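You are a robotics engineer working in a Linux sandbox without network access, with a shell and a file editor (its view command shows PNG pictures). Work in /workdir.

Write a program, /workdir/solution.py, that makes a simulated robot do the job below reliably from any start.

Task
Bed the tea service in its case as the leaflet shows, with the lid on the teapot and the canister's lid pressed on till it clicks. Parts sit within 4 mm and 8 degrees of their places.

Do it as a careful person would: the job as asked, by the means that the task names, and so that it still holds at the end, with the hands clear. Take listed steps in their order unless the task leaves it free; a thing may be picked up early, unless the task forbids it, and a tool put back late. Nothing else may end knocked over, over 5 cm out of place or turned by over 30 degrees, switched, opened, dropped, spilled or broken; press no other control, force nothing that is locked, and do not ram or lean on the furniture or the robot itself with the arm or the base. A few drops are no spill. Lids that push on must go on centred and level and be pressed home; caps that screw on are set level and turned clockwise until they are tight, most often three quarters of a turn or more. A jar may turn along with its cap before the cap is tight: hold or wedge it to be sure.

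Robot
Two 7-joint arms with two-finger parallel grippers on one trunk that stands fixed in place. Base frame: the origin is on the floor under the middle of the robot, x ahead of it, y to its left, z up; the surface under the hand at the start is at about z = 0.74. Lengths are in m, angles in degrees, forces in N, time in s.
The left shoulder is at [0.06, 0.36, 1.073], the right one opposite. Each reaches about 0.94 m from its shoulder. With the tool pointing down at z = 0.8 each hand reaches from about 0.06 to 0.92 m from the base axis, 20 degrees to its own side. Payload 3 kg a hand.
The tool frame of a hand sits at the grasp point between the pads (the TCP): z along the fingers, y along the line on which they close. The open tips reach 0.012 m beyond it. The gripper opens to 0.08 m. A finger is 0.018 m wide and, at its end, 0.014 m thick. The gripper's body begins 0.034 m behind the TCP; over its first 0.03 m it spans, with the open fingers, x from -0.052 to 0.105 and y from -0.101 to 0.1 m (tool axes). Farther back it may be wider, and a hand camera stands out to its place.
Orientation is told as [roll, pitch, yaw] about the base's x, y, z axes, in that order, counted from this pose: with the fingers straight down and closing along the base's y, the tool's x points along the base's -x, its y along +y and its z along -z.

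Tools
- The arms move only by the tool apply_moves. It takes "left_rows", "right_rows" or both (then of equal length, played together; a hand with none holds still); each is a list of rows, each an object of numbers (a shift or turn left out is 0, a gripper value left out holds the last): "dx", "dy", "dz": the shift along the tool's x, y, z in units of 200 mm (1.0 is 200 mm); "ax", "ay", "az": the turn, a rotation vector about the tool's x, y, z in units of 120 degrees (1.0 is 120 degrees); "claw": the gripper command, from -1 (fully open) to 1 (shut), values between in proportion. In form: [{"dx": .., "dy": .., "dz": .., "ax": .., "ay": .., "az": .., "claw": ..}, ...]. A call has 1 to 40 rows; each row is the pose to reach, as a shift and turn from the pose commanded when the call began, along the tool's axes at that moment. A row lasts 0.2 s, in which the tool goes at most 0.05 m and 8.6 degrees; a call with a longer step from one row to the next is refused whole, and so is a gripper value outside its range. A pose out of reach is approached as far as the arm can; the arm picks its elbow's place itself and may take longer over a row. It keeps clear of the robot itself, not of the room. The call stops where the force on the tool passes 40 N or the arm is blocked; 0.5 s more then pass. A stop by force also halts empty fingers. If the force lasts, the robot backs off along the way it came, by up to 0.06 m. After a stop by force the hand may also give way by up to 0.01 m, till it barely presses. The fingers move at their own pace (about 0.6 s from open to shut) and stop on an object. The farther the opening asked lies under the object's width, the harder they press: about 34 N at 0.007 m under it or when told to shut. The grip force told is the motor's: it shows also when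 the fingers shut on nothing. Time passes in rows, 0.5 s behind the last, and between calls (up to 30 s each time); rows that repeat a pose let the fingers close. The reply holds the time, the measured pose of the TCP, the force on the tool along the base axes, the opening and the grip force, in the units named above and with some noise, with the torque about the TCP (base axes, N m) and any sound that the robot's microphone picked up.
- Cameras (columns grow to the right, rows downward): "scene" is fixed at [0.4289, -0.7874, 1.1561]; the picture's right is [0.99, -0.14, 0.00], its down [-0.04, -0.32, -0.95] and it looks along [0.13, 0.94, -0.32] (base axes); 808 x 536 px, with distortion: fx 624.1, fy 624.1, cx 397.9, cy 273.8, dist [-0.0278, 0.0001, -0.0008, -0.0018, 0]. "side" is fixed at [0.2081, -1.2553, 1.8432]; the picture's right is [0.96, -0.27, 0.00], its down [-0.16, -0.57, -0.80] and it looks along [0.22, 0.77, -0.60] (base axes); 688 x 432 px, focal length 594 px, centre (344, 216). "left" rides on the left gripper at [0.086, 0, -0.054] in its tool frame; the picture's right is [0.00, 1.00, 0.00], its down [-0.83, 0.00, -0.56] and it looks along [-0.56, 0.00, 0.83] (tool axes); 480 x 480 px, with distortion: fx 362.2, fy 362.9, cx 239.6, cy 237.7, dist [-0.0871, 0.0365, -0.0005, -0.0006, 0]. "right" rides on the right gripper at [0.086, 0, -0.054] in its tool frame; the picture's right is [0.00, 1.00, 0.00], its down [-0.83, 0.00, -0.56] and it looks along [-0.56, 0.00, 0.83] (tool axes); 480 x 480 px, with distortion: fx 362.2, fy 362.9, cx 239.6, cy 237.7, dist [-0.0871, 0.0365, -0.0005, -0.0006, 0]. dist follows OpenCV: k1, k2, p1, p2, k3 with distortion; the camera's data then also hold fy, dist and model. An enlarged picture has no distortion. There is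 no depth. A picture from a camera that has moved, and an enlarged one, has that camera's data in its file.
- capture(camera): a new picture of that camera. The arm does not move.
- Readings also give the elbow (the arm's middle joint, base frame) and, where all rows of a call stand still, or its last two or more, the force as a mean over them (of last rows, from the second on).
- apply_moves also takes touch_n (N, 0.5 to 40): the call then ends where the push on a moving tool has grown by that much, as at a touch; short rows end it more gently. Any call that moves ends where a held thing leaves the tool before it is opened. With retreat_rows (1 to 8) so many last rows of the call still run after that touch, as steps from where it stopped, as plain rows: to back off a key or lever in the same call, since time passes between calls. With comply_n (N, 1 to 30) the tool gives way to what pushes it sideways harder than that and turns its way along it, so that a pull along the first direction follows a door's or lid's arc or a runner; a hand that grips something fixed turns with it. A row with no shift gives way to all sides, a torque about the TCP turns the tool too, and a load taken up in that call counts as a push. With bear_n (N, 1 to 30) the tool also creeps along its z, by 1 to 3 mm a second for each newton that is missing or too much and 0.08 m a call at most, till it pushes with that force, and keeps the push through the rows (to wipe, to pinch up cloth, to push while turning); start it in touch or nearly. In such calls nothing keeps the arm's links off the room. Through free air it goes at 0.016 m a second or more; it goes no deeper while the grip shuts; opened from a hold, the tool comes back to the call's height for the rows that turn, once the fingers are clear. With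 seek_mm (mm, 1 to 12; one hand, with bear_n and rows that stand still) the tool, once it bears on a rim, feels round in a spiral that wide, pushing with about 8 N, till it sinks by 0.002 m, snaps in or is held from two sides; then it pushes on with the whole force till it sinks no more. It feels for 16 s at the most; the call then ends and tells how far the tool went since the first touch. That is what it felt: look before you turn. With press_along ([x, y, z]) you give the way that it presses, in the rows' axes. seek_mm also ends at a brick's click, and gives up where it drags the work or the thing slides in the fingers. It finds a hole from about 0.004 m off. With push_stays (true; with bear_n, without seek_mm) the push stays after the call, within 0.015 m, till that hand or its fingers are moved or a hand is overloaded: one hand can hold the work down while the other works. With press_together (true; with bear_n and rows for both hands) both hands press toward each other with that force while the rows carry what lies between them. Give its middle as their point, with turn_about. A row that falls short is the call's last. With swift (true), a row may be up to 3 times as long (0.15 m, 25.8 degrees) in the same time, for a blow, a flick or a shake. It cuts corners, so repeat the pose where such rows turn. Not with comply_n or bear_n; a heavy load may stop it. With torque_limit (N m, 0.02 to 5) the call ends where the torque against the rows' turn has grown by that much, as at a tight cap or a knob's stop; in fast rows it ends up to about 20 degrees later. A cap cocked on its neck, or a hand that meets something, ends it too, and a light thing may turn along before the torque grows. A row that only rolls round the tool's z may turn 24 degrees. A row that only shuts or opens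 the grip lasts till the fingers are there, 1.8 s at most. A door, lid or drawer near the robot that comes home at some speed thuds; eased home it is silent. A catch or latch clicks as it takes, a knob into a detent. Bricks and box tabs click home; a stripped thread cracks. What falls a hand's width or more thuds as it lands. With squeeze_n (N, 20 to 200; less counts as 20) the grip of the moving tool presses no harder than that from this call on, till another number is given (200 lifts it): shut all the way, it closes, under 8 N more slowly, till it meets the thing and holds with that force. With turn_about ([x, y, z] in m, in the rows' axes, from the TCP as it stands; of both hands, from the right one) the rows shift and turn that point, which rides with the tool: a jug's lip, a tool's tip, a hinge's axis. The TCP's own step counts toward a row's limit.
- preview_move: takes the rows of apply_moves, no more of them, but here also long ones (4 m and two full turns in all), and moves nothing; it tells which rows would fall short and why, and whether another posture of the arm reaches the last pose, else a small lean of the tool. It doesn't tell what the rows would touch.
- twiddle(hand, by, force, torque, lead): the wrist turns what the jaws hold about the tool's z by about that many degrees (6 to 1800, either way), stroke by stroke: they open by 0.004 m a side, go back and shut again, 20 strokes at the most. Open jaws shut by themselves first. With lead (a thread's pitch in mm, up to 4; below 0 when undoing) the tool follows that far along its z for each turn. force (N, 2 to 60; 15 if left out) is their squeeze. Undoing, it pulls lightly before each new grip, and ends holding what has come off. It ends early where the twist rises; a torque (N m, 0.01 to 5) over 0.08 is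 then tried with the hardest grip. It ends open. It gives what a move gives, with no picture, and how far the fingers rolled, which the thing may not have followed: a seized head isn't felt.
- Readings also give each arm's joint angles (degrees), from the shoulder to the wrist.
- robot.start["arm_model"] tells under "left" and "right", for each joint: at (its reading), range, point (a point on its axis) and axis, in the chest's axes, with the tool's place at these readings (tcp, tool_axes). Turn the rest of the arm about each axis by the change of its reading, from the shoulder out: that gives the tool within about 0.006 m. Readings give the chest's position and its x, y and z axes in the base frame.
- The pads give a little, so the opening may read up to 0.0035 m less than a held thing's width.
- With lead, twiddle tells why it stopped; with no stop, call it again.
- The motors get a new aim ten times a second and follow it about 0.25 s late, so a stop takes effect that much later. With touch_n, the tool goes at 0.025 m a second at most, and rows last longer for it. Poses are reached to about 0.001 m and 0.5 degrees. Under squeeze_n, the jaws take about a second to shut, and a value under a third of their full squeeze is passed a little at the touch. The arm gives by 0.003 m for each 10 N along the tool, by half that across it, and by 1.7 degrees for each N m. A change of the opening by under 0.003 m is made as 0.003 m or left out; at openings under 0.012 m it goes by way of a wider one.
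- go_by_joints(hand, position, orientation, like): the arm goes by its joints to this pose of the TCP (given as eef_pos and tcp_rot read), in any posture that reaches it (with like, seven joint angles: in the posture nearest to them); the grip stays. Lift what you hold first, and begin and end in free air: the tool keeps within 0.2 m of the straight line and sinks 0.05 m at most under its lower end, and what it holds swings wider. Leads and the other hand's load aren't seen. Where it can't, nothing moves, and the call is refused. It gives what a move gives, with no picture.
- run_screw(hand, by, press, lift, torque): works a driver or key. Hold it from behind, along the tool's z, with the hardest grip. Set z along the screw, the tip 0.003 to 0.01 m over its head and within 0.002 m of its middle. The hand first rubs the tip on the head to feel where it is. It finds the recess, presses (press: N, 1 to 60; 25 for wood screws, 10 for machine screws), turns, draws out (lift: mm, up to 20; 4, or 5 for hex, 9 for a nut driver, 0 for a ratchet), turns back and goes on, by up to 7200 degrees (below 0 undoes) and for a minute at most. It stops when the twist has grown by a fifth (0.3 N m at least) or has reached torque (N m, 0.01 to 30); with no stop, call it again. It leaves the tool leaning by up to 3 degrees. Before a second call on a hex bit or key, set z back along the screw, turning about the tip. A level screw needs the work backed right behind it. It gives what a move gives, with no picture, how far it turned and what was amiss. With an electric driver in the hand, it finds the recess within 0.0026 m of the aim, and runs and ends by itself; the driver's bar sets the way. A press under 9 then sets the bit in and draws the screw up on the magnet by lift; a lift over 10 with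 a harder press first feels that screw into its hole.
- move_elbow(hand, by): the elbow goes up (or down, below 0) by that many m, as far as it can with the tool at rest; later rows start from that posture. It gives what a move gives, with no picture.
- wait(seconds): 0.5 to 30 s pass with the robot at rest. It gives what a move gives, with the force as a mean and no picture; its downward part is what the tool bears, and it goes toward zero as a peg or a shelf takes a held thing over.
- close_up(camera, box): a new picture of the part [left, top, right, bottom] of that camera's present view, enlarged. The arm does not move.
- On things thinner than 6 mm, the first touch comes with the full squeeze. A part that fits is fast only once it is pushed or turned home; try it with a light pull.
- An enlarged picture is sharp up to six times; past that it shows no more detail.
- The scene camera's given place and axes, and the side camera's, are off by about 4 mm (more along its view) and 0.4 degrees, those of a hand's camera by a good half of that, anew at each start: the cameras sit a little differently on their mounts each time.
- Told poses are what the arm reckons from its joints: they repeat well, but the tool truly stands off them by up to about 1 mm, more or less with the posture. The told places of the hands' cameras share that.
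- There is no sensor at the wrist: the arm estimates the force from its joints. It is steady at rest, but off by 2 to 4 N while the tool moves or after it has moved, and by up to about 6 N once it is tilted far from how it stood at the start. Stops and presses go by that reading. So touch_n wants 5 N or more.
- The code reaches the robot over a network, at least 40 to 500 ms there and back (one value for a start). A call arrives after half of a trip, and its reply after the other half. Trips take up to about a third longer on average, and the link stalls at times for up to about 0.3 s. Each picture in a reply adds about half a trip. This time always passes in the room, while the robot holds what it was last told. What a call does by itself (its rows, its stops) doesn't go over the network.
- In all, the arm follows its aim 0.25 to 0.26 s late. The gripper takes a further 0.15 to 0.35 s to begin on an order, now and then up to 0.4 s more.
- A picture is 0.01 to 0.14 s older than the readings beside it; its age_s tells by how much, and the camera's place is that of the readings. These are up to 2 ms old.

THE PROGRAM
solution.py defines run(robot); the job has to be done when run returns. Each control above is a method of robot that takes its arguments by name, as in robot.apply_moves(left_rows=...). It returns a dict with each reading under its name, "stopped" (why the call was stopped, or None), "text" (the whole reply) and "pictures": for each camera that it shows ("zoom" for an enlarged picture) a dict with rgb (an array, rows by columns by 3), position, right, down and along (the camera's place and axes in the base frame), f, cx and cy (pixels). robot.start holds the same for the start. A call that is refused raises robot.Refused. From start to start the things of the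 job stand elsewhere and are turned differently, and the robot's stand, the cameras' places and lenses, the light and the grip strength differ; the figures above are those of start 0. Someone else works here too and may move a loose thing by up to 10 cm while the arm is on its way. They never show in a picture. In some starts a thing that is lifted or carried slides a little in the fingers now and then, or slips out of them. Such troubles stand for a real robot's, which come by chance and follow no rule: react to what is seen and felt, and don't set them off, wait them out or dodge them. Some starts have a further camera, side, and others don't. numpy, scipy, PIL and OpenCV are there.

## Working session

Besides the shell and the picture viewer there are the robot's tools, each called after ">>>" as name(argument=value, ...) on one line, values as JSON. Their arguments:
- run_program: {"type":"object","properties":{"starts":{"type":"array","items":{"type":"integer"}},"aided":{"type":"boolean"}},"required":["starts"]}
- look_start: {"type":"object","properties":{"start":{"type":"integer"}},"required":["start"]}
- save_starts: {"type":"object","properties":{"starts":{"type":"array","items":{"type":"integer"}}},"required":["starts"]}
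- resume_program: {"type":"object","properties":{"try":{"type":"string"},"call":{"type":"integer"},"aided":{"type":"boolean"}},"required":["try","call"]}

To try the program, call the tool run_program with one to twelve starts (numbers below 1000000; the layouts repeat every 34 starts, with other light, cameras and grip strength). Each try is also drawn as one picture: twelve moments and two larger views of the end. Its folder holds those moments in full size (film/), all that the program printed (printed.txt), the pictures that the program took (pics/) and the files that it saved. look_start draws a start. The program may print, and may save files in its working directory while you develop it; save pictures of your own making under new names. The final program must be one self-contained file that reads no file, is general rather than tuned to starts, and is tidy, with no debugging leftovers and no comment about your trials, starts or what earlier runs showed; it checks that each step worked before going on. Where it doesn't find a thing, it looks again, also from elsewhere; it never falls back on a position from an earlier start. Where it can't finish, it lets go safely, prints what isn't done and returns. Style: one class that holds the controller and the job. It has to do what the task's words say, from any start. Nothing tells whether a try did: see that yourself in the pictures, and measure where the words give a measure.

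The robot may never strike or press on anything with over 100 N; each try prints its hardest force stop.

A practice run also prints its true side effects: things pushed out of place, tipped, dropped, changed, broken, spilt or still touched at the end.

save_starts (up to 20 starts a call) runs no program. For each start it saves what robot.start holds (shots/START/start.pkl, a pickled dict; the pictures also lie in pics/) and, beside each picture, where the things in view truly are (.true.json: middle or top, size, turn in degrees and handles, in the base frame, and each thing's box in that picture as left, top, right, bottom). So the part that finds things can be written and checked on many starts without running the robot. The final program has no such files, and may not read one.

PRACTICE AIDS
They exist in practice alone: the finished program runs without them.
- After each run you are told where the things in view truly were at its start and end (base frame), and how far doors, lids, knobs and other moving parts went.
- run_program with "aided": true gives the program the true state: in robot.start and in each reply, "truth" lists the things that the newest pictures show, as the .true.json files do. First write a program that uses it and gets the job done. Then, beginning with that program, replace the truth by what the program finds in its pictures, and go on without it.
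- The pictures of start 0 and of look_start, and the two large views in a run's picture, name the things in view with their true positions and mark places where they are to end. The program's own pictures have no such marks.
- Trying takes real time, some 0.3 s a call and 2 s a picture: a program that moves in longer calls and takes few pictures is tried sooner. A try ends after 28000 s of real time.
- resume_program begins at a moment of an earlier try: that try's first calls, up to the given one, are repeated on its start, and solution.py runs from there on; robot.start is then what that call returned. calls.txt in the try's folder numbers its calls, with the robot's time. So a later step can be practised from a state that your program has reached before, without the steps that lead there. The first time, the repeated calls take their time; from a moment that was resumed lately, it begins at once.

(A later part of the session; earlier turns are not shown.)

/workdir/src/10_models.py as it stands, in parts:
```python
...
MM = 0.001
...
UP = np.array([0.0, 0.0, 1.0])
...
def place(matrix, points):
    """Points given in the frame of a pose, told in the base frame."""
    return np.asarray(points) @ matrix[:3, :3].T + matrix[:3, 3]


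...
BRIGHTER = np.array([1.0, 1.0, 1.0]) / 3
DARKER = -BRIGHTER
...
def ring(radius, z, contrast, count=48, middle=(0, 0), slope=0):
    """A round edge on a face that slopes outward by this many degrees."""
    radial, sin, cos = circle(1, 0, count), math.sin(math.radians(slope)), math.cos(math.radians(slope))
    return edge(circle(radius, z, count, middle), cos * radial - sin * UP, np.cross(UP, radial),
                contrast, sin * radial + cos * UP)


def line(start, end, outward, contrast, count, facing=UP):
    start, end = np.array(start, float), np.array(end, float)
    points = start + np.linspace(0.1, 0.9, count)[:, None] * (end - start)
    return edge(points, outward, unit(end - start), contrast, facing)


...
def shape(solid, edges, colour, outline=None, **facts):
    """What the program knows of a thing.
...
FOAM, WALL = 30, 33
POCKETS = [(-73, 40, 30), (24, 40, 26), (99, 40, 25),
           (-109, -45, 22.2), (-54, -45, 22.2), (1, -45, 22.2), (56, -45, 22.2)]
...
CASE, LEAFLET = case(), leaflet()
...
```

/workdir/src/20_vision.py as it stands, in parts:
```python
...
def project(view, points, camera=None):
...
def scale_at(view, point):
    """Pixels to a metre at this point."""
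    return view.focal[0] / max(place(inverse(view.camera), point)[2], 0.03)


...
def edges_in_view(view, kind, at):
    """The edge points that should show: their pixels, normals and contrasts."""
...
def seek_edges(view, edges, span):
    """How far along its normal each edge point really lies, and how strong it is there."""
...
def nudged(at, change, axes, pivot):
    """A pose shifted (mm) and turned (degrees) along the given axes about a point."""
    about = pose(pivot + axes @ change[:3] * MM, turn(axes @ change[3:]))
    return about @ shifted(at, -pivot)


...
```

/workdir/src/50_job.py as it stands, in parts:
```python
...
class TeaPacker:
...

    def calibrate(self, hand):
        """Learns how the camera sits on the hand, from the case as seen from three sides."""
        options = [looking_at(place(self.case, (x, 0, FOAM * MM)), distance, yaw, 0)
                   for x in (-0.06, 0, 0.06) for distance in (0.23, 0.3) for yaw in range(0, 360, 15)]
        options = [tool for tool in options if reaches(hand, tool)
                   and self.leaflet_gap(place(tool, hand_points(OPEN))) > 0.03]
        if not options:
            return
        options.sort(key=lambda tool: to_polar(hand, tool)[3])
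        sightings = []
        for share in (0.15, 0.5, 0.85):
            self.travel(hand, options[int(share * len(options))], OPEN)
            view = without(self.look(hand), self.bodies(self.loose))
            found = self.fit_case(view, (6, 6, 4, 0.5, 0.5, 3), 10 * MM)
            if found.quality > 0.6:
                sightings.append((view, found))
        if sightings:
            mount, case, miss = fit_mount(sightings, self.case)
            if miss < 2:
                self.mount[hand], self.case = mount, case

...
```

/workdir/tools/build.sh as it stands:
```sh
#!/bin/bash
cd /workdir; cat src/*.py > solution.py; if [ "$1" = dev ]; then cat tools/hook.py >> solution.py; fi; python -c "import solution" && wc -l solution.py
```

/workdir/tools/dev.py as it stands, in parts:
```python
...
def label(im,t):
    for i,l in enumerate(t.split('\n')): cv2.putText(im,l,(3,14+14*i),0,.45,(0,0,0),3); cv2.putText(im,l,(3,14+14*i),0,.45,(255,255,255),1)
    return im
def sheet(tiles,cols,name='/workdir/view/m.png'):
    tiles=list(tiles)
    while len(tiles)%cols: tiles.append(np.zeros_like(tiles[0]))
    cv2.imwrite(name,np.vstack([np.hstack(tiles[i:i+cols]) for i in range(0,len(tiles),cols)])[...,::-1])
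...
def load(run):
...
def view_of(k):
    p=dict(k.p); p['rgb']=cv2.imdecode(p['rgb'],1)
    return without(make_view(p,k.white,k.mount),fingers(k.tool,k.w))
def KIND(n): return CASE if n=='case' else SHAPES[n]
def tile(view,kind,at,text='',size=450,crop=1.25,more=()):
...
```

View /workdir/runs/010_start7/film.png

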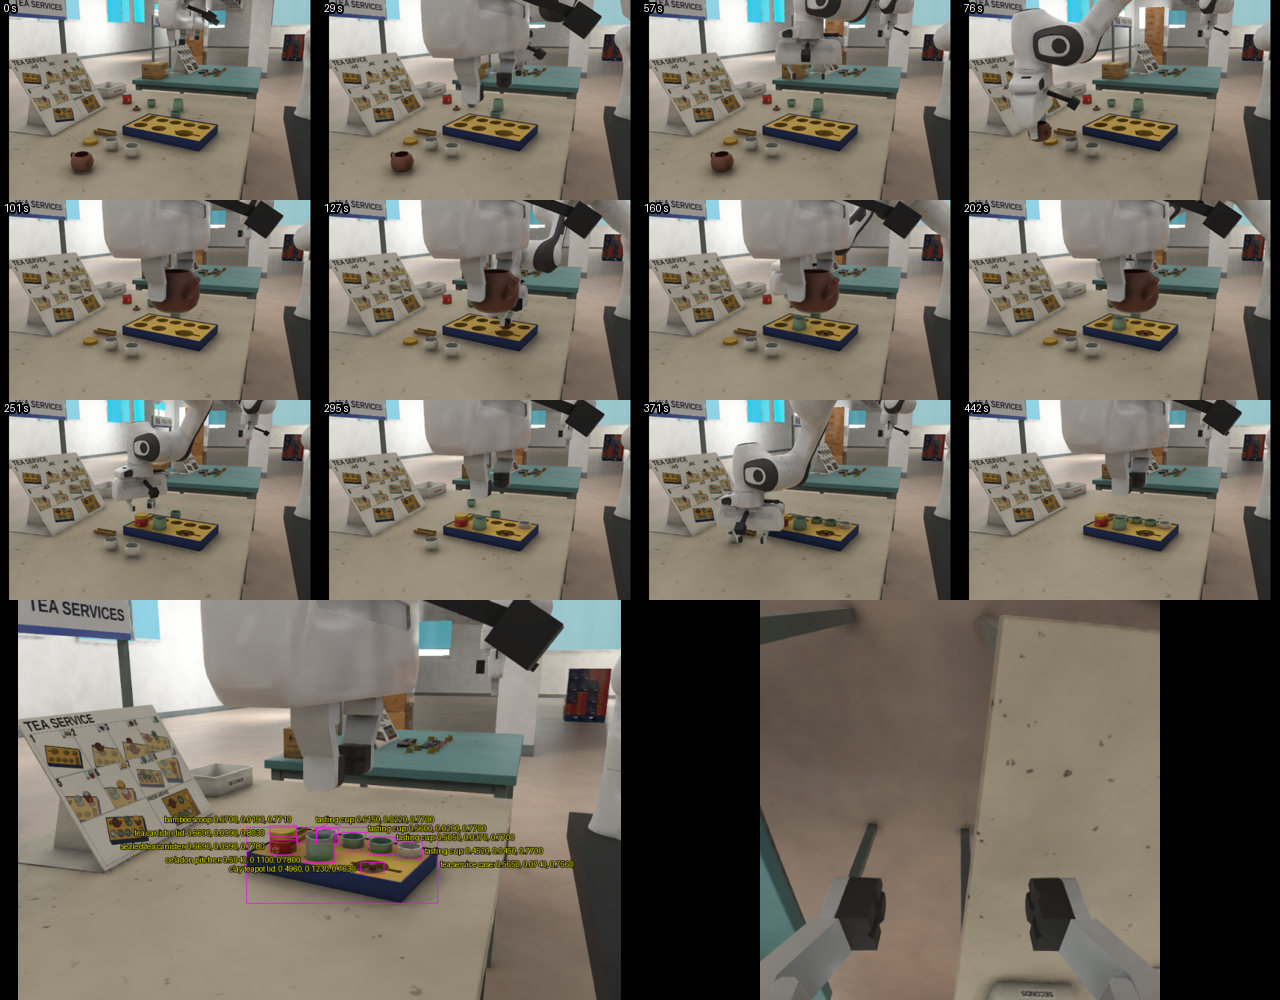

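```bash
cd /workdir/tools; cat > show.py <<'E'
from dev import *
tiles=[]; cache={}
for a in sys.argv[1:]:
    if a.startswith('@'):
        r,s=a[1:].split(','); L,K=load(f'/workdir/runs/{int(r):03d}_start{s}'); tag=s; continue
    no,_,name=a.partition(':'); k=K[int(no)]; v=view_of(k)
    F=[f for f in k.fits if (f.name.startswith(name) if name else f.name!='case')]
    if not F or name=='raw':
        tiles.append(label(cv2.resize(cv2.imdecode(k.p['rgb'],1),(400,400)),f's{tag} #{no}')); continue
    f=max([g for g in F if g.name==F[0].name],key=lambda f:f.q)
    tiles.append(tile(v,KIND(f.name),f.pose,f's{tag} #{no} {f.name} q{f.q:.2f}',size=400))
sheet(tiles,4)
E
python show.py @10,7 14:raw 15:raw @10,3 14:raw 15:raw @10,1 11 14 19 53 63 64:raw 30:raw 38; grep -n "play\|#1[45] " ../runs/010_start3/log.txt | head -8 | cut -c1-420; grep "^32[0-9]\|^33[0-9]" ../runs/010_start6/log.txt | cut -c1-250
```

```text
10:83 follow_part: #14 True teapot q0.58 sh0.72 d[0.6, 0.1, 0.0] t0.0 ERR[1.8, 1.9, -0.5] tt0 dy0 both[0.58, 0.41]
11:84 follow_part: #15 True teapot q0.59 sh0.74 d[1.5, 0.6, 0.0] t0.0 ERR[1.5, 1.7, -0.5] tt0 dy-0 both[0.59, 0.45]
16:97 play: right ok=False miss[0.0, 0.7, 3.6] F[-0.2, 1.2, -0.6] w0.0573 {'touch_n': 7.0} stops so far: 1, the hardest at 40 N stopped in row 12 (right hand): the force on the tool passed its limit at 40 N (the readings are from after the stop); the commanded pose is now the measured one
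46:171 play: left ok=False miss[0.5, -0.8, 19.2] F[-3.3, 1.9, 1.5] w0.0465 {'touch_n': 7.0} stops so far: 1, the hardest at 40 N stopped in row 6 (left hand): the force on the tool changed by as much as was asked; the commanded pose now lies on the row's line, as far along as the tool got
62:208 play: left ok=False miss[0.9, -0.2, 11.8] F[-0.6, 0.7, 2.4] w0.0 {'touch_n': 18} heard: snap stops so far: 1, the hardest at 40 N stopped in row 15 (left hand): the force on the tool changed by as much as was asked; the commanded pose now lies on the row's line, as far along as the tool got
71:232 play: left ok=False miss[-0.0, 0.8, 1.4] F[-1.4, 0.8, 1.8] w0.0417 {'touch_n': 7.0} stops so far: 1, the hardest at 40 N stopped in row 12 (left hand): the force on the tool changed by as much as was asked; the commanded pose now lies on the row's line, as far along as the tool got
76:240 play: left ok=False miss[-5.4, -1.0, 1.6] F[1.2, 2.2, 1.0] w0.0498 {} stops so far: 1, the hardest at 40 N
83:260 play: right ok=False miss[-0.2, 0.1, 1.8] F[-1.6, 0.3, 1.6] w0.0411 {'touch_n': 7.0} stops so far: 1, the hardest at 40 N stopped in row 12 (right hand): the force on the tool changed by as much as was asked; the commanded pose now lies on the row's line, as far along as the tool got
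320 follow_part: #49 True green cup q0.88 sh1.00 d[-0.2, -1.3, 0.0] t0.0 ERR[0.2, -0.1, -0.5] tt0
325 play: right ok=False miss[-2.9, 1.7, -2.0] F[1.1, -0.7, 0.1] w0.0158 {} stopped in row 4 (right hand): the held thing left the tool; the commanded pose is now the measured one
329 lose: missing []
329 plan: == step 7 green cup at [785.2, -160.0, 740.0] y0.0 t0.0 -> right cost 1.0 polar [0.75, 15.42, 0.77, 14.58, 0.0, 0.0] spot False
332 follow_part: #51 True green cup q0.97 sh1.00 d[0.7, 0.8, 0.0] t0.0 ERR[-0.4, -0.5, -0.5] tt0
338 follow_part: #52 True green cup q0.84 sh1.00 d[-0.4, -1.9, 0.0] t0.0 ERR[-0.4, -0.7, -0.5] tt0
```

View /workdir/view/m.png

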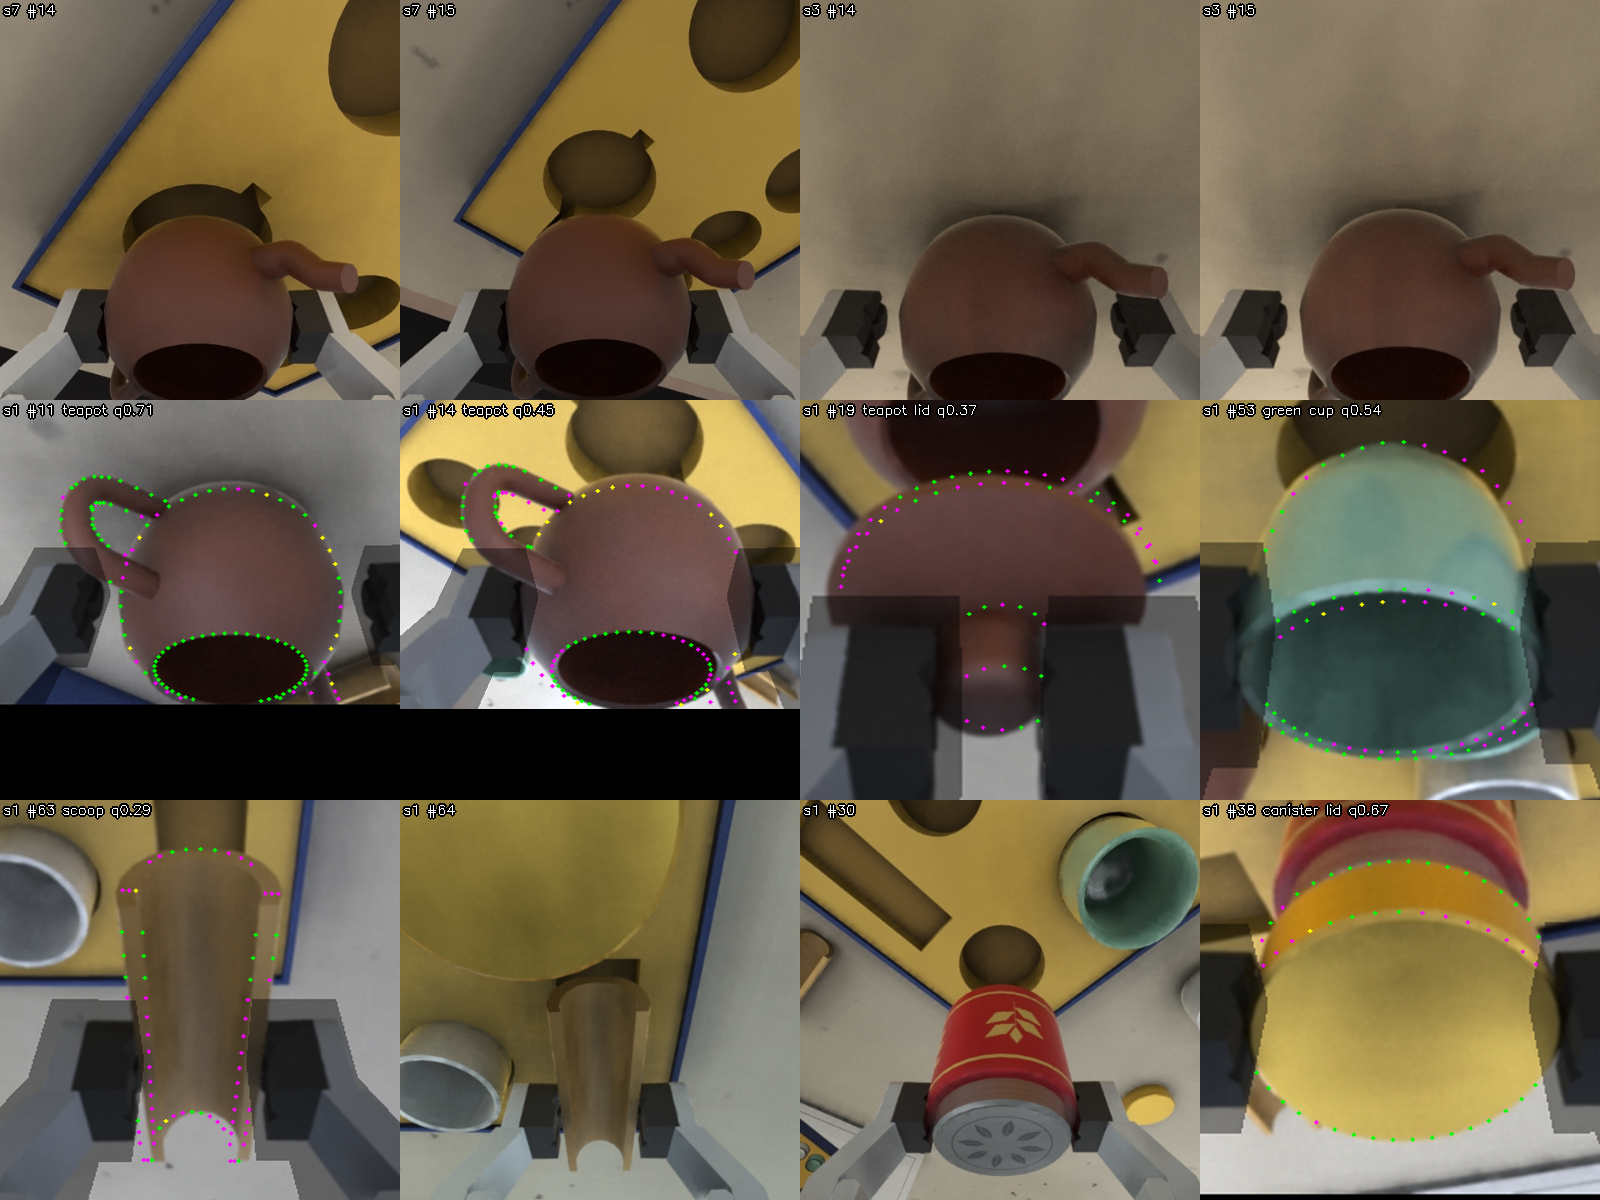

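```bash
cd /workdir/tools; cat > t_miss.py <<'E'
from dev import *
for d in sorted(glob.glob('/workdir/runs/010_*'))[:2]:
    L,K=load(d); n=0; prev=None
    for e in L:
        if e[0]=='play' and e[2] is not None:
            n+=1
            if 22<n<52:
                m=(e[3]-e[2])[:3,3]/MM; r=Rotation.from_matrix(e[3][:3,:3]@e[2][:3,:3].T).as_rotvec(degrees=True)
                print(e[1][0],'mv',None if prev is None else np.round((e[2]-prev)[:3,3]/MM).astype(int).tolist(),'miss',m.round(1).tolist(),r.round(2).tolist(),'S' if e[5]['stopped'] else '',end=' | ' if n%2 else '\n')
            prev=e[2]
    print()
    break
E
python t_miss.py
cat > t_case.py <<'E'
from dev import *
def B(p):
    P=p[:21].reshape(7,3); E=[ring(r,FOAM,BRIGHTER,32,(x,y)) for x,y,r in P]; E[0]=E[0][np.abs(E[0][:,4])>.3]
    sx,sy,hw,hl,slot,wx,wy,wz=p[21:]
    for s in(-1,1):
        x,y=(s,0,0),(0,s,0)
        E+=[line((-127,P[0,1]+s*slot,FOAM),(-103,P[0,1]+s*slot,FOAM),y,BRIGHTER,6),line((sx+s*hw,-81,FOAM),(sx+s*hw,1,FOAM),x,BRIGHTER,16),line((97,sy+s*hl,FOAM),(125,sy+s*hl,FOAM),y,BRIGHTER,6)]
        for z,f in((FOAM,-1),(wz,1)):
            E+=[line((s*wx,-90,z),(s*wx,90,z),x,DARKER,16,np.array(x)*f),line((-150,s*wy,z),(150,s*wy,z),y,DARKER,24,np.array(y)*f)]
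    return shape(CASE.solid,E,'foam',grip=.03,period=360)
p0=np.r_[np.ravel(POCKETS),111,-40,14,41,4.9,141.5,86.5,33.]
for d in sorted(glob.glob('/workdir/runs/009_*')+glob.glob('/workdir/runs/010_*')):
    L,K=load(d); D=[(view_of(k),[f for f in k.fits if f.name=='case'][0].pose) for n,k in K.items() if k.ctx=='calibrate' or (n<11 and any(f.name=='case' for f in k.fits))]
    p=p0.copy(); n=len(p); off=np.zeros((len(D),6)); at=lambda i,o: nudged(D[i][1],o,np.eye(3),D[i][1][:3,3])
    for span in(2,1.5,1,1):
        k=B(p); H=np.zeros((n+6*len(D),)*2); g=np.zeros(len(H)); ks=[B(p+.02*e) for e in np.eye(n)]
        for i,(v,_) in enumerate(D):
            A=at(i,off[i]); e=edges_in_view(v,k,A); sc=scale_at(v,place(A,k.grip*UP))*MM; o,s=seek_edges(v,e,max(2,span*sc)); J=np.zeros((len(o),len(H)))
            m=np.linalg.norm(e.points[:,None]-k.edges[None,:,:3],axis=2).argmin(1)
            for j,kk in enumerate(ks): J[:,j]=np.sum((project(v,place(A,kk.edges[m,:3]))-e.pixels)*e.normal,1)/.02
            for j in range(6): J[:,n+6*i+j]=np.sum((project(v,place(at(i,off[i]+.01*np.eye(6)[j]),e.points))-e.pixels)*e.normal,1)/.01
            w=np.clip(s/.08,0,1)*(s>.02)/(1+(o/(sc*span*.5))**2)**2/(sc*.4)**2; H+=J.T*w@J; g+=J.T@(w*o)
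        pr=np.r_[np.full(n,1.),np.tile([.2,.2,1,10,10,1],len(D))]; st=np.linalg.solve(H+np.diag(pr),g-pr*np.r_[p-p0,off.ravel()]); p+=st[:n]; off+=st[n:].reshape(-1,6)
    print(d[-7:],len(D),p.round(1).tolist())
E
python t_case.py
```

```text
l mv [0, -1, -4] miss [0.3, -0.2, -0.0] [0.18, 0.1, -0.13]  | l mv [0, 0, -23] miss [0.8, 0.0, 2.9] [0.09, 0.3, -0.13] S
l mv [1, 0, 3] miss [-0.2, -0.1, 0.1] [0.0, 0.0, 0.0]  | l mv [0, 0, 72] miss [-1.0, 1.0, -0.9] [-0.13, -0.15, -0.0] 
l mv [0, 0, 46] miss [-1.1, 0.1, -0.8] [-0.13, -0.15, -0.0]  | l mv [-63, 485, 130] miss [-3.7, 0.9, -1.0] [-0.12, -0.29, 0.1] 
r mv [399, -726, -180] miss [1.1, 0.7, 1.2] [-0.14, -0.28, 0.1]  | r mv [3, 0, -10] miss [1.1, 1.0, 1.2] [-0.07, -0.35, 0.1] 
r mv [0, 0, -75] miss [0.7, 0.9, 0.9] [0.0, -0.28, 0.1]  | r mv [0, 0, 0] miss [0.8, 0.9, 1.1] [-0.07, -0.35, 0.1] 
r mv [0, 0, 85] miss [0.7, 1.1, 0.7] [-0.07, -0.21, 0.1]  | r mv [-342, 243, 1] miss [1.1, 0.3, 1.1] [0.31, -0.07, -0.09] 
r mv [-1, 2, -23] miss [0.9, 0.9, 1.7] [0.03, -0.14, -0.12]  | r mv [0, 0, -4] miss [0.7, 0.8, 1.7] [0.03, -0.14, -0.24] 
r mv [0, 0, -10] miss [0.5, 0.6, 1.2] [0.03, -0.14, -0.24]  | r mv [0, 0, 0] miss [1.2, 1.3, 1.5] [0.03, -0.14, -0.24] 
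r mv [0, 0, 36] miss [1.3, 0.8, 1.2] [0.03, -0.14, -0.24]  | r mv [265, -433, 17] miss [1.1, -0.2, 1.4] [0.1, -0.17, -0.1] 
r mv [-1, -2, -10] miss [0.4, 1.2, 1.4] [0.01, -0.22, 0.1]  | r mv [0, 0, -75] miss [1.0, 1.0, 0.8] [-0.04, -0.14, 0.1] 
r mv [0, 0, 0] miss [1.2, 0.9, 0.9] [0.01, -0.22, 0.1]  | r mv [0, 0, 85] miss [0.8, 0.4, 0.3] [-0.04, -0.14, -0.0] 
r mv [-163, 434, 1] miss [1.2, 1.3, 1.1] [-0.22, -0.01, -0.04]  | r mv [0, -2, -47] miss [0.4, 1.3, 1.3] [0.09, 0.05, 0.17] 
r mv [0, 0, -4] miss [0.7, 0.3, 1.5] [0.09, 0.05, 0.08]  | r mv [0, 0, -23] miss [1.0, 1.3, 1.6] [0.09, 0.05, 0.08] 
r mv [0, 0, 0] miss [1.0, 1.3, 1.6] [0.09, 0.05, 0.08]  | r mv [0, 0, 74] miss [0.7, 0.3, 1.0] [0.09, 0.05, 0.08] 
r mv [74, -422, 0] miss [1.1, 1.3, 1.3] [0.31, -0.06, 0.0]  | 
_start0 6 [-72.2, 40.0, 29.9, 24.9, 40.0, 25.8, 99.9, 40.0, 24.8, -108.2, -45.1, 22.0, -53.2, -45.1, 22.0, 1.8, -45.1, 22.0, 56.9, -45.1, 22.0, 111.9, -40.1, 13.9, 40.9, 4.8, 142.1, 87.1, 32.7]
_start1 6 [-72.1, 40.0, 29.8, 24.9, 40.0, 25.8, 100.0, 40.0, 24.8, -108.1, -45.1, 22.0, -53.1, -45.0, 22.0, 1.9, -45.1, 22.0, 57.0, -45.1, 22.0, 112.0, -40.1, 13.8, 40.9, 4.7, 142.0, 87.1, 32.3]
_start3 6 [-72.1, 40.0, 29.8, 25.1, 40.0, 25.8, 100.2, 40.0, 24.8, -108.2, -45.1, 21.9, -53.1, -45.1, 21.9, 2.0, -45.1, 21.9, 57.1, -45.1, 22.0, 112.2, -40.1, 13.8, 40.8, 4.7, 142.3, 87.1, 32.0]
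_start6 6 [-72.0, 40.0, 29.9, 25.0, 40.0, 25.9, 100.0, 40.0, 24.8, -108.1, -45.0, 22.0, -53.0, -45.0, 22.0, 2.0, -45.0, 22.1, 57.0, -45.0, 22.0, 112.0, -40.0, 13.9, 40.8, 4.8, 142.0, 87.0, 32.3]
_start7 6 [-72.1, 40.0, 29.9, 24.9, 40.0, 25.9, 99.9, 40.0, 24.9, -108.1, -45.0, 22.1, -53.1, -45.0, 22.1, 1.9, -45.0, 22.1, 56.9, -45.0, 22.1, 111.9, -40.0, 13.9, 40.9, 4.9, 141.9, 86.9, 32.5]
```

```bash
cd /workdir; wc -l src/*.py tools/*.py tools/build.sh; cat src/10_models.py
```

```text
  258 src/10_models.py
  222 src/20_vision.py
   95 src/30_finding.py
  110 src/40_hands.py
  490 src/50_job.py
   37 tools/colours.py
   60 tools/dev.py
   38 tools/explore_head.py
   65 tools/geo_case.py
   40 tools/geo_obj.py
   79 tools/hook.py
   27 tools/leaf.py
   10 tools/mont.py
   15 tools/odd.py
   17 tools/reach.py
   12 tools/reach2.py
   12 tools/show.py
   24 tools/t_case.py
   26 tools/t_find.py
   15 tools/t_fit.py
   17 tools/t_leaf.py
   12 tools/t_miss.py
   65 tools/t_opt.py
   24 tools/t_plan.py
   15 tools/t_prof.py
    7 tools/t_sv.py
    8 tools/truth.py
    2 tools/build.sh
 1802 total
"""Beds a tea service in its case, in the order and arrangement that the leaflet shows.

The hand cameras find the case and the parts by colour and by fitting their known
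shapes to the edges in the picture. Each part is measured again before it is gripped,
in the fingers just above its place, and after it has been let go.

Poses are 4 x 4 matrices in the base frame; lengths are in m and angles in degrees.
A part's own frame lies in the middle of its foot, with z up.
"""
import itertools
import math
from types import SimpleNamespace as Record

import cv2
import numpy as np
from scipy.optimize import least_squares
from scipy.spatial.transform import Rotation

MM = 0.001
TABLE = 0.74
UP = np.array([0.0, 0.0, 1.0])


# ---------------------------------------------------------------- poses

def pose(position=(0, 0, 0), axes=np.eye(3)):
    matrix = np.eye(4)
    matrix[:3, :3], matrix[:3, 3] = axes, position
    return matrix


def turn(vector):
    return Rotation.from_rotvec(np.array(vector, float), degrees=True).as_matrix()


def upright(x, y, z, yaw=0.0):
    return pose((x, y, z), turn(yaw * UP))


def shifted(matrix, shift):
    return pose(matrix[:3, 3] + shift, matrix[:3, :3])


def place(matrix, points):
    """Points given in the frame of a pose, told in the base frame."""
    return np.asarray(points) @ matrix[:3, :3].T + matrix[:3, 3]


def inverse(matrix):
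    return np.linalg.inv(matrix)


def yaw_of(matrix):
    return math.degrees(math.atan2(matrix[1, 0] - matrix[0, 1], matrix[0, 0] + matrix[1, 1]))


def tilt_of(matrix):
    return math.degrees(math.acos(np.clip(matrix[2, 2], -1, 1)))


def angle_between(a, b):
    return math.degrees(Rotation.from_matrix(a[:3, :3].T @ b[:3, :3]).magnitude())


def apart(a, b):
    """The level distance between two poses."""
    return float(np.linalg.norm(a[:2, 3] - b[:2, 3]))


def wrap(angle):
    return (angle + 180) % 360 - 180


def unit(vectors):
    return vectors / (np.linalg.norm(vectors, axis=-1, keepdims=True) + 1e-12)


# ---------------------------------------------------------------- shapes (given in mm)

# The change of colour on crossing an edge outward, where the table's colour is grey.
# EITHER stands for any change.
BRIGHTER = np.array([1.0, 1.0, 1.0]) / 3
DARKER = -BRIGHTER
OFF_RED = np.array([-1.0, 1.3, -0.3])
EITHER = np.zeros(3)


def circle(radius, z, count=48, middle=(0, 0)):
    angles = np.linspace(0, 2 * np.pi, count, endpoint=False)
    return np.c_[middle[0] + radius * np.cos(angles), middle[1] + radius * np.sin(angles),
                 np.full(count, z)]


def lathe(profile):
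    return np.vstack([circle(radius, z) for radius, z in profile]) * MM


def block(xs, ys, zs):
    return np.array(list(itertools.product(xs, ys, zs)), float) * MM


def edge(points, outward, along, contrast, facing=UP):
    """Points on an edge that shows to a camera on the side that it is facing."""
    columns = np.asarray(points) * MM, outward, along, contrast, facing
    return np.hstack([np.broadcast_to(c, (len(points), 3)) for c in columns])


def ring(radius, z, contrast, count=48, middle=(0, 0), slope=0):
    """A round edge on a face that slopes outward by this many degrees."""
    radial, sin, cos = circle(1, 0, count), math.sin(math.radians(slope)), math.cos(math.radians(slope))
    return edge(circle(radius, z, count, middle), cos * radial - sin * UP, np.cross(UP, radial),
                contrast, sin * radial + cos * UP)


def line(start, end, outward, contrast, count, facing=UP):
    start, end = np.array(start, float), np.array(end, float)
    points = start + np.linspace(0.1, 0.9, count)[:, None] * (end - start)
    return edge(points, outward, unit(end - start), contrast, facing)


def tube(path):
    """A bent tube in the plane y = 0, from (x, z, radius) along its middle."""
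    path = np.array(path, float)
    fine = np.linspace(0, len(path) - 1, 3 * len(path))
    x, z, radius = (np.interp(fine, np.arange(len(path)), c) * MM for c in path.T)
    return np.c_[x, 0 * x, z], radius


def shape(solid, edges, colour, outline=None, **facts):
    """What the program knows of a thing.

    solid: points round its body; colour and tint: its colour, and the share of it that has it;
    outline: the contrast along its silhouette, up to the height belly; grip: the TCP's height
    over its foot; width: across the grip; headings: those that the hand may have on it;
    period: of its turn, 0 if it is round; columns: (x, y, radius, top) that cover it.
    """
    radius, top = np.linalg.norm(solid[:, :2], axis=1).max(), solid[:, 2].max()
    facts = {"tubes": [], "period": 0, "headings": range(0, 360, 15), "tint": 0.75,
             "belly": math.inf, "columns": np.array([(0, 0, radius, top)]), **facts}
    return Record(solid=solid, edges=np.vstack(edges), colour=colour, outline=outline,
                  height=top, **facts)


def teapot():
    body = lathe([(18, 0), (23.5, 4), (27.7, 10), (29, 16), (29.5, 21), (28.7, 27), (26.8, 33),
                  (23.2, 38.5), (18.8, 42.4)])
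    spout = tube([(28, 21, 4.4), (37, 24.5, 4), (42, 34, 3.4), (48.5, 40, 2.7)])
    handle = tube([(-26, 32.5, 3), (-41, 34, 3), (-46, 31, 3), (-48.5, 24.5, 3), (-47, 19, 3),
                   (-43, 15.5, 3), (-28, 10.5, 3)])
    return shape(body, [ring(17.4, 42.4, BRIGHTER)], "red", OFF_RED, tubes=[spout, handle],
                 grip=29 * MM, width=57.4 * MM, period=360,
                 headings=(0, 20, 40, 140, 160, 180, 200, 220, 320, 340),
                 columns=np.array([(0, 0, 29, 43), (-40, 0, 12, 38), (40, 0, 12, 43)]) * MM)


def teapot_lid():
    edges = [ring(20, 8.4, DARKER, slope=80), ring(5.5, 13.3, EITHER, 16, slope=80),
             ring(5.8, 22.4, EITHER, 16)]
    return shape(lathe([(20, 6.3), (20, 8.4), (6.3, 22), (5, 23)]), edges, "red", EITHER,
                 belly=9.5 * MM, grip=25.5 * MM, width=12.6 * MM,
                 columns=np.array([(0, 0, 20, 12), (0, 0, 7, 23)]) * MM)


def pitcher():
    body = lathe([(17.4, 0), (22.5, 4), (24.7, 12), (25.2, 20), (25, 29), (23.5, 56.5)])
    edges = [ring(22.2, 57.4, BRIGHTER, slope=50), ring(23.5, 56.5, EITHER)]
    return shape(body, edges, "green", EITHER, belly=30 * MM, grip=42 * MM, width=48.5 * MM)


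def canister():
    body = lathe([(23.2, 0), (24.1, 1), (24.1, 42.2), (20.5, 50.5), (19, 52)])
    edges = [ring(20.5, 50.5, EITHER)] + [
        ring(24.1, z, side * OFF_RED, 24, slope=90)
        for z, side in ((39.1, 1), (37.7, -1), (6.9, 1), (5.1, -1))]
    return shape(body, edges, "red", OFF_RED, belly=42.3 * MM, tint=0.3, grip=42 * MM,
                 width=48 * MM)


def canister_lid():
    return shape(lathe([(23.9, 0), (23.9, 12), (23.1, 13)]), [ring(23.9, 12, DARKER, slope=80)],
                 "yellow", EITHER, grip=14.5 * MM, width=48.6 * MM)


def cup(colour):
    body = lathe([(12.9, 0), (18.5, 7), (20.4, 13), (21.2, 19), (21.5, 35.1)])
    return shape(body, [ring(19.2, 35.1, BRIGHTER), ring(21.5, 35.1, EITHER)], colour, EITHER,
                 belly=30 * MM, grip=34 * MM, width=42.5 * MM)


def scoop():
    arc = np.radians(np.linspace(-104, 104, 15))
    radial = np.c_[np.sin(arc), 0 * arc, -np.cos(arc)]
    body = np.vstack([(0, y, 13) + 13 * radial for y in (-40, 40)]) * MM
    edges = []
    for side in (-1, 1):
        across, end, low = (side, 0, 0), (0, side, 0), radial[3:-3]
        edges += [line((side * x, -40, 16.3), (side * x, 40, 16.3), across, contrast, 14)
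                  for x, contrast in ((9, BRIGHTER), (12.3, EITHER))]
        edges += [line((x - 1.25, side * 40, 16.3), (x + 1.25, side * 40, 16.3), end, EITHER, 3)
                  for x in (-10.7, 10.7)]
        edges += [edge((0, side * 40, 12.8) + 9.7 * low, end, np.cross(low, end), EITHER, -low)]
    return shape(body, edges, "yellow", grip=20.5 * MM, width=26 * MM, period=180,
                 headings=(90, 270),
                 columns=np.array([(0, y, 16, 16) for y in range(-30, 31, 15)]) * MM)


SHAPES = {"teapot": teapot(), "teapot lid": teapot_lid(), "pitcher": pitcher(),
          "canister": canister(), "canister lid": canister_lid(), "white cup": cup("white"),
          "green cup": cup("green"), "scoop": scoop()}

# The case: x along its long side, the teapot's spout toward +x.
FOAM, WALL = 30, 33
POCKETS = [(-73, 40, 30), (24, 40, 26), (99, 40, 25),
           (-109, -45, 22.2), (-54, -45, 22.2), (1, -45, 22.2), (56, -45, 22.2)]


def case():
    edges = [ring(r, FOAM, BRIGHTER, 32, (x, y)) for x, y, r in POCKETS]
    edges[0] = edges[0][np.abs(edges[0][:, 4]) > 0.3]
    for side in (-1, 1):
        x, y = (side, 0, 0), (0, side, 0)
        edges += [
            line((-127, 40 + side * 4.9, FOAM), (-103, 40 + side * 4.9, FOAM), y, BRIGHTER, 6),
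            line((111 + side * 14, -81, FOAM), (111 + side * 14, 1, FOAM), x, BRIGHTER, 16),
            line((97, side * 41 - 40, FOAM), (125, side * 41 - 40, FOAM), y, BRIGHTER, 6)]
    x, y = np.mgrid[-160:161:4, -104:105:4].reshape(2, -1)
    foam = (np.abs(x) < 141) & (np.abs(y) < 86) & ((np.abs(x - 111) > 14) | (np.abs(y + 40) > 41))
    for pocket_x, pocket_y, radius in POCKETS:
        foam &= np.hypot(x - pocket_x, y - pocket_y) > radius
    return shape(block((-145, 145), (-90, 90), (0, WALL)), edges, "foam", grip=FOAM * MM,
                 period=360, marks=np.c_[x, y, 0 * x + FOAM] * MM, marked=foam)


def leaflet():
    """A sloping sheet, x along its foot, with two yellow drawings in its lowest row."""
    x, run = np.mgrid[-204:205:4, 6:93:17].reshape(2, -1)
    drawn = (run > 15) & (run < 80) & (np.abs(np.abs(x - 3) - 98) < 55)
    return Record(solid=block((-210, 210), (0, 195), (0,)).tolist()
                  + block((-210, 210), (150,), (265,)).tolist(), colour="gold",
                  marks=np.c_[x, run * 0.5, run * 0.866] * MM, marked=drawn)


CASE, LEAFLET = case(), leaflet()

# The leaflet's steps: the part, its seat in the case (x, y, z of the foot), what it goes on.
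STEPS = [
    ("teapot", (-73, 40, 12), None),
    ("teapot lid", (-73, 40, 49.5), "teapot"),
    ("pitcher", (24, 40, 12), None),
    ("canister", (99, 40, 12), None),
    ("canister lid", (99, 40, 56), "canister"),
    ("white cup", (-109, -45, 12), None),
    ("green cup", (-54, -45, 12), None),
    ("green cup", (1, -45, 12), None),
    ("white cup", (56, -45, 12), None),
    ("scoop", (111, -40, 23), None),
]
```

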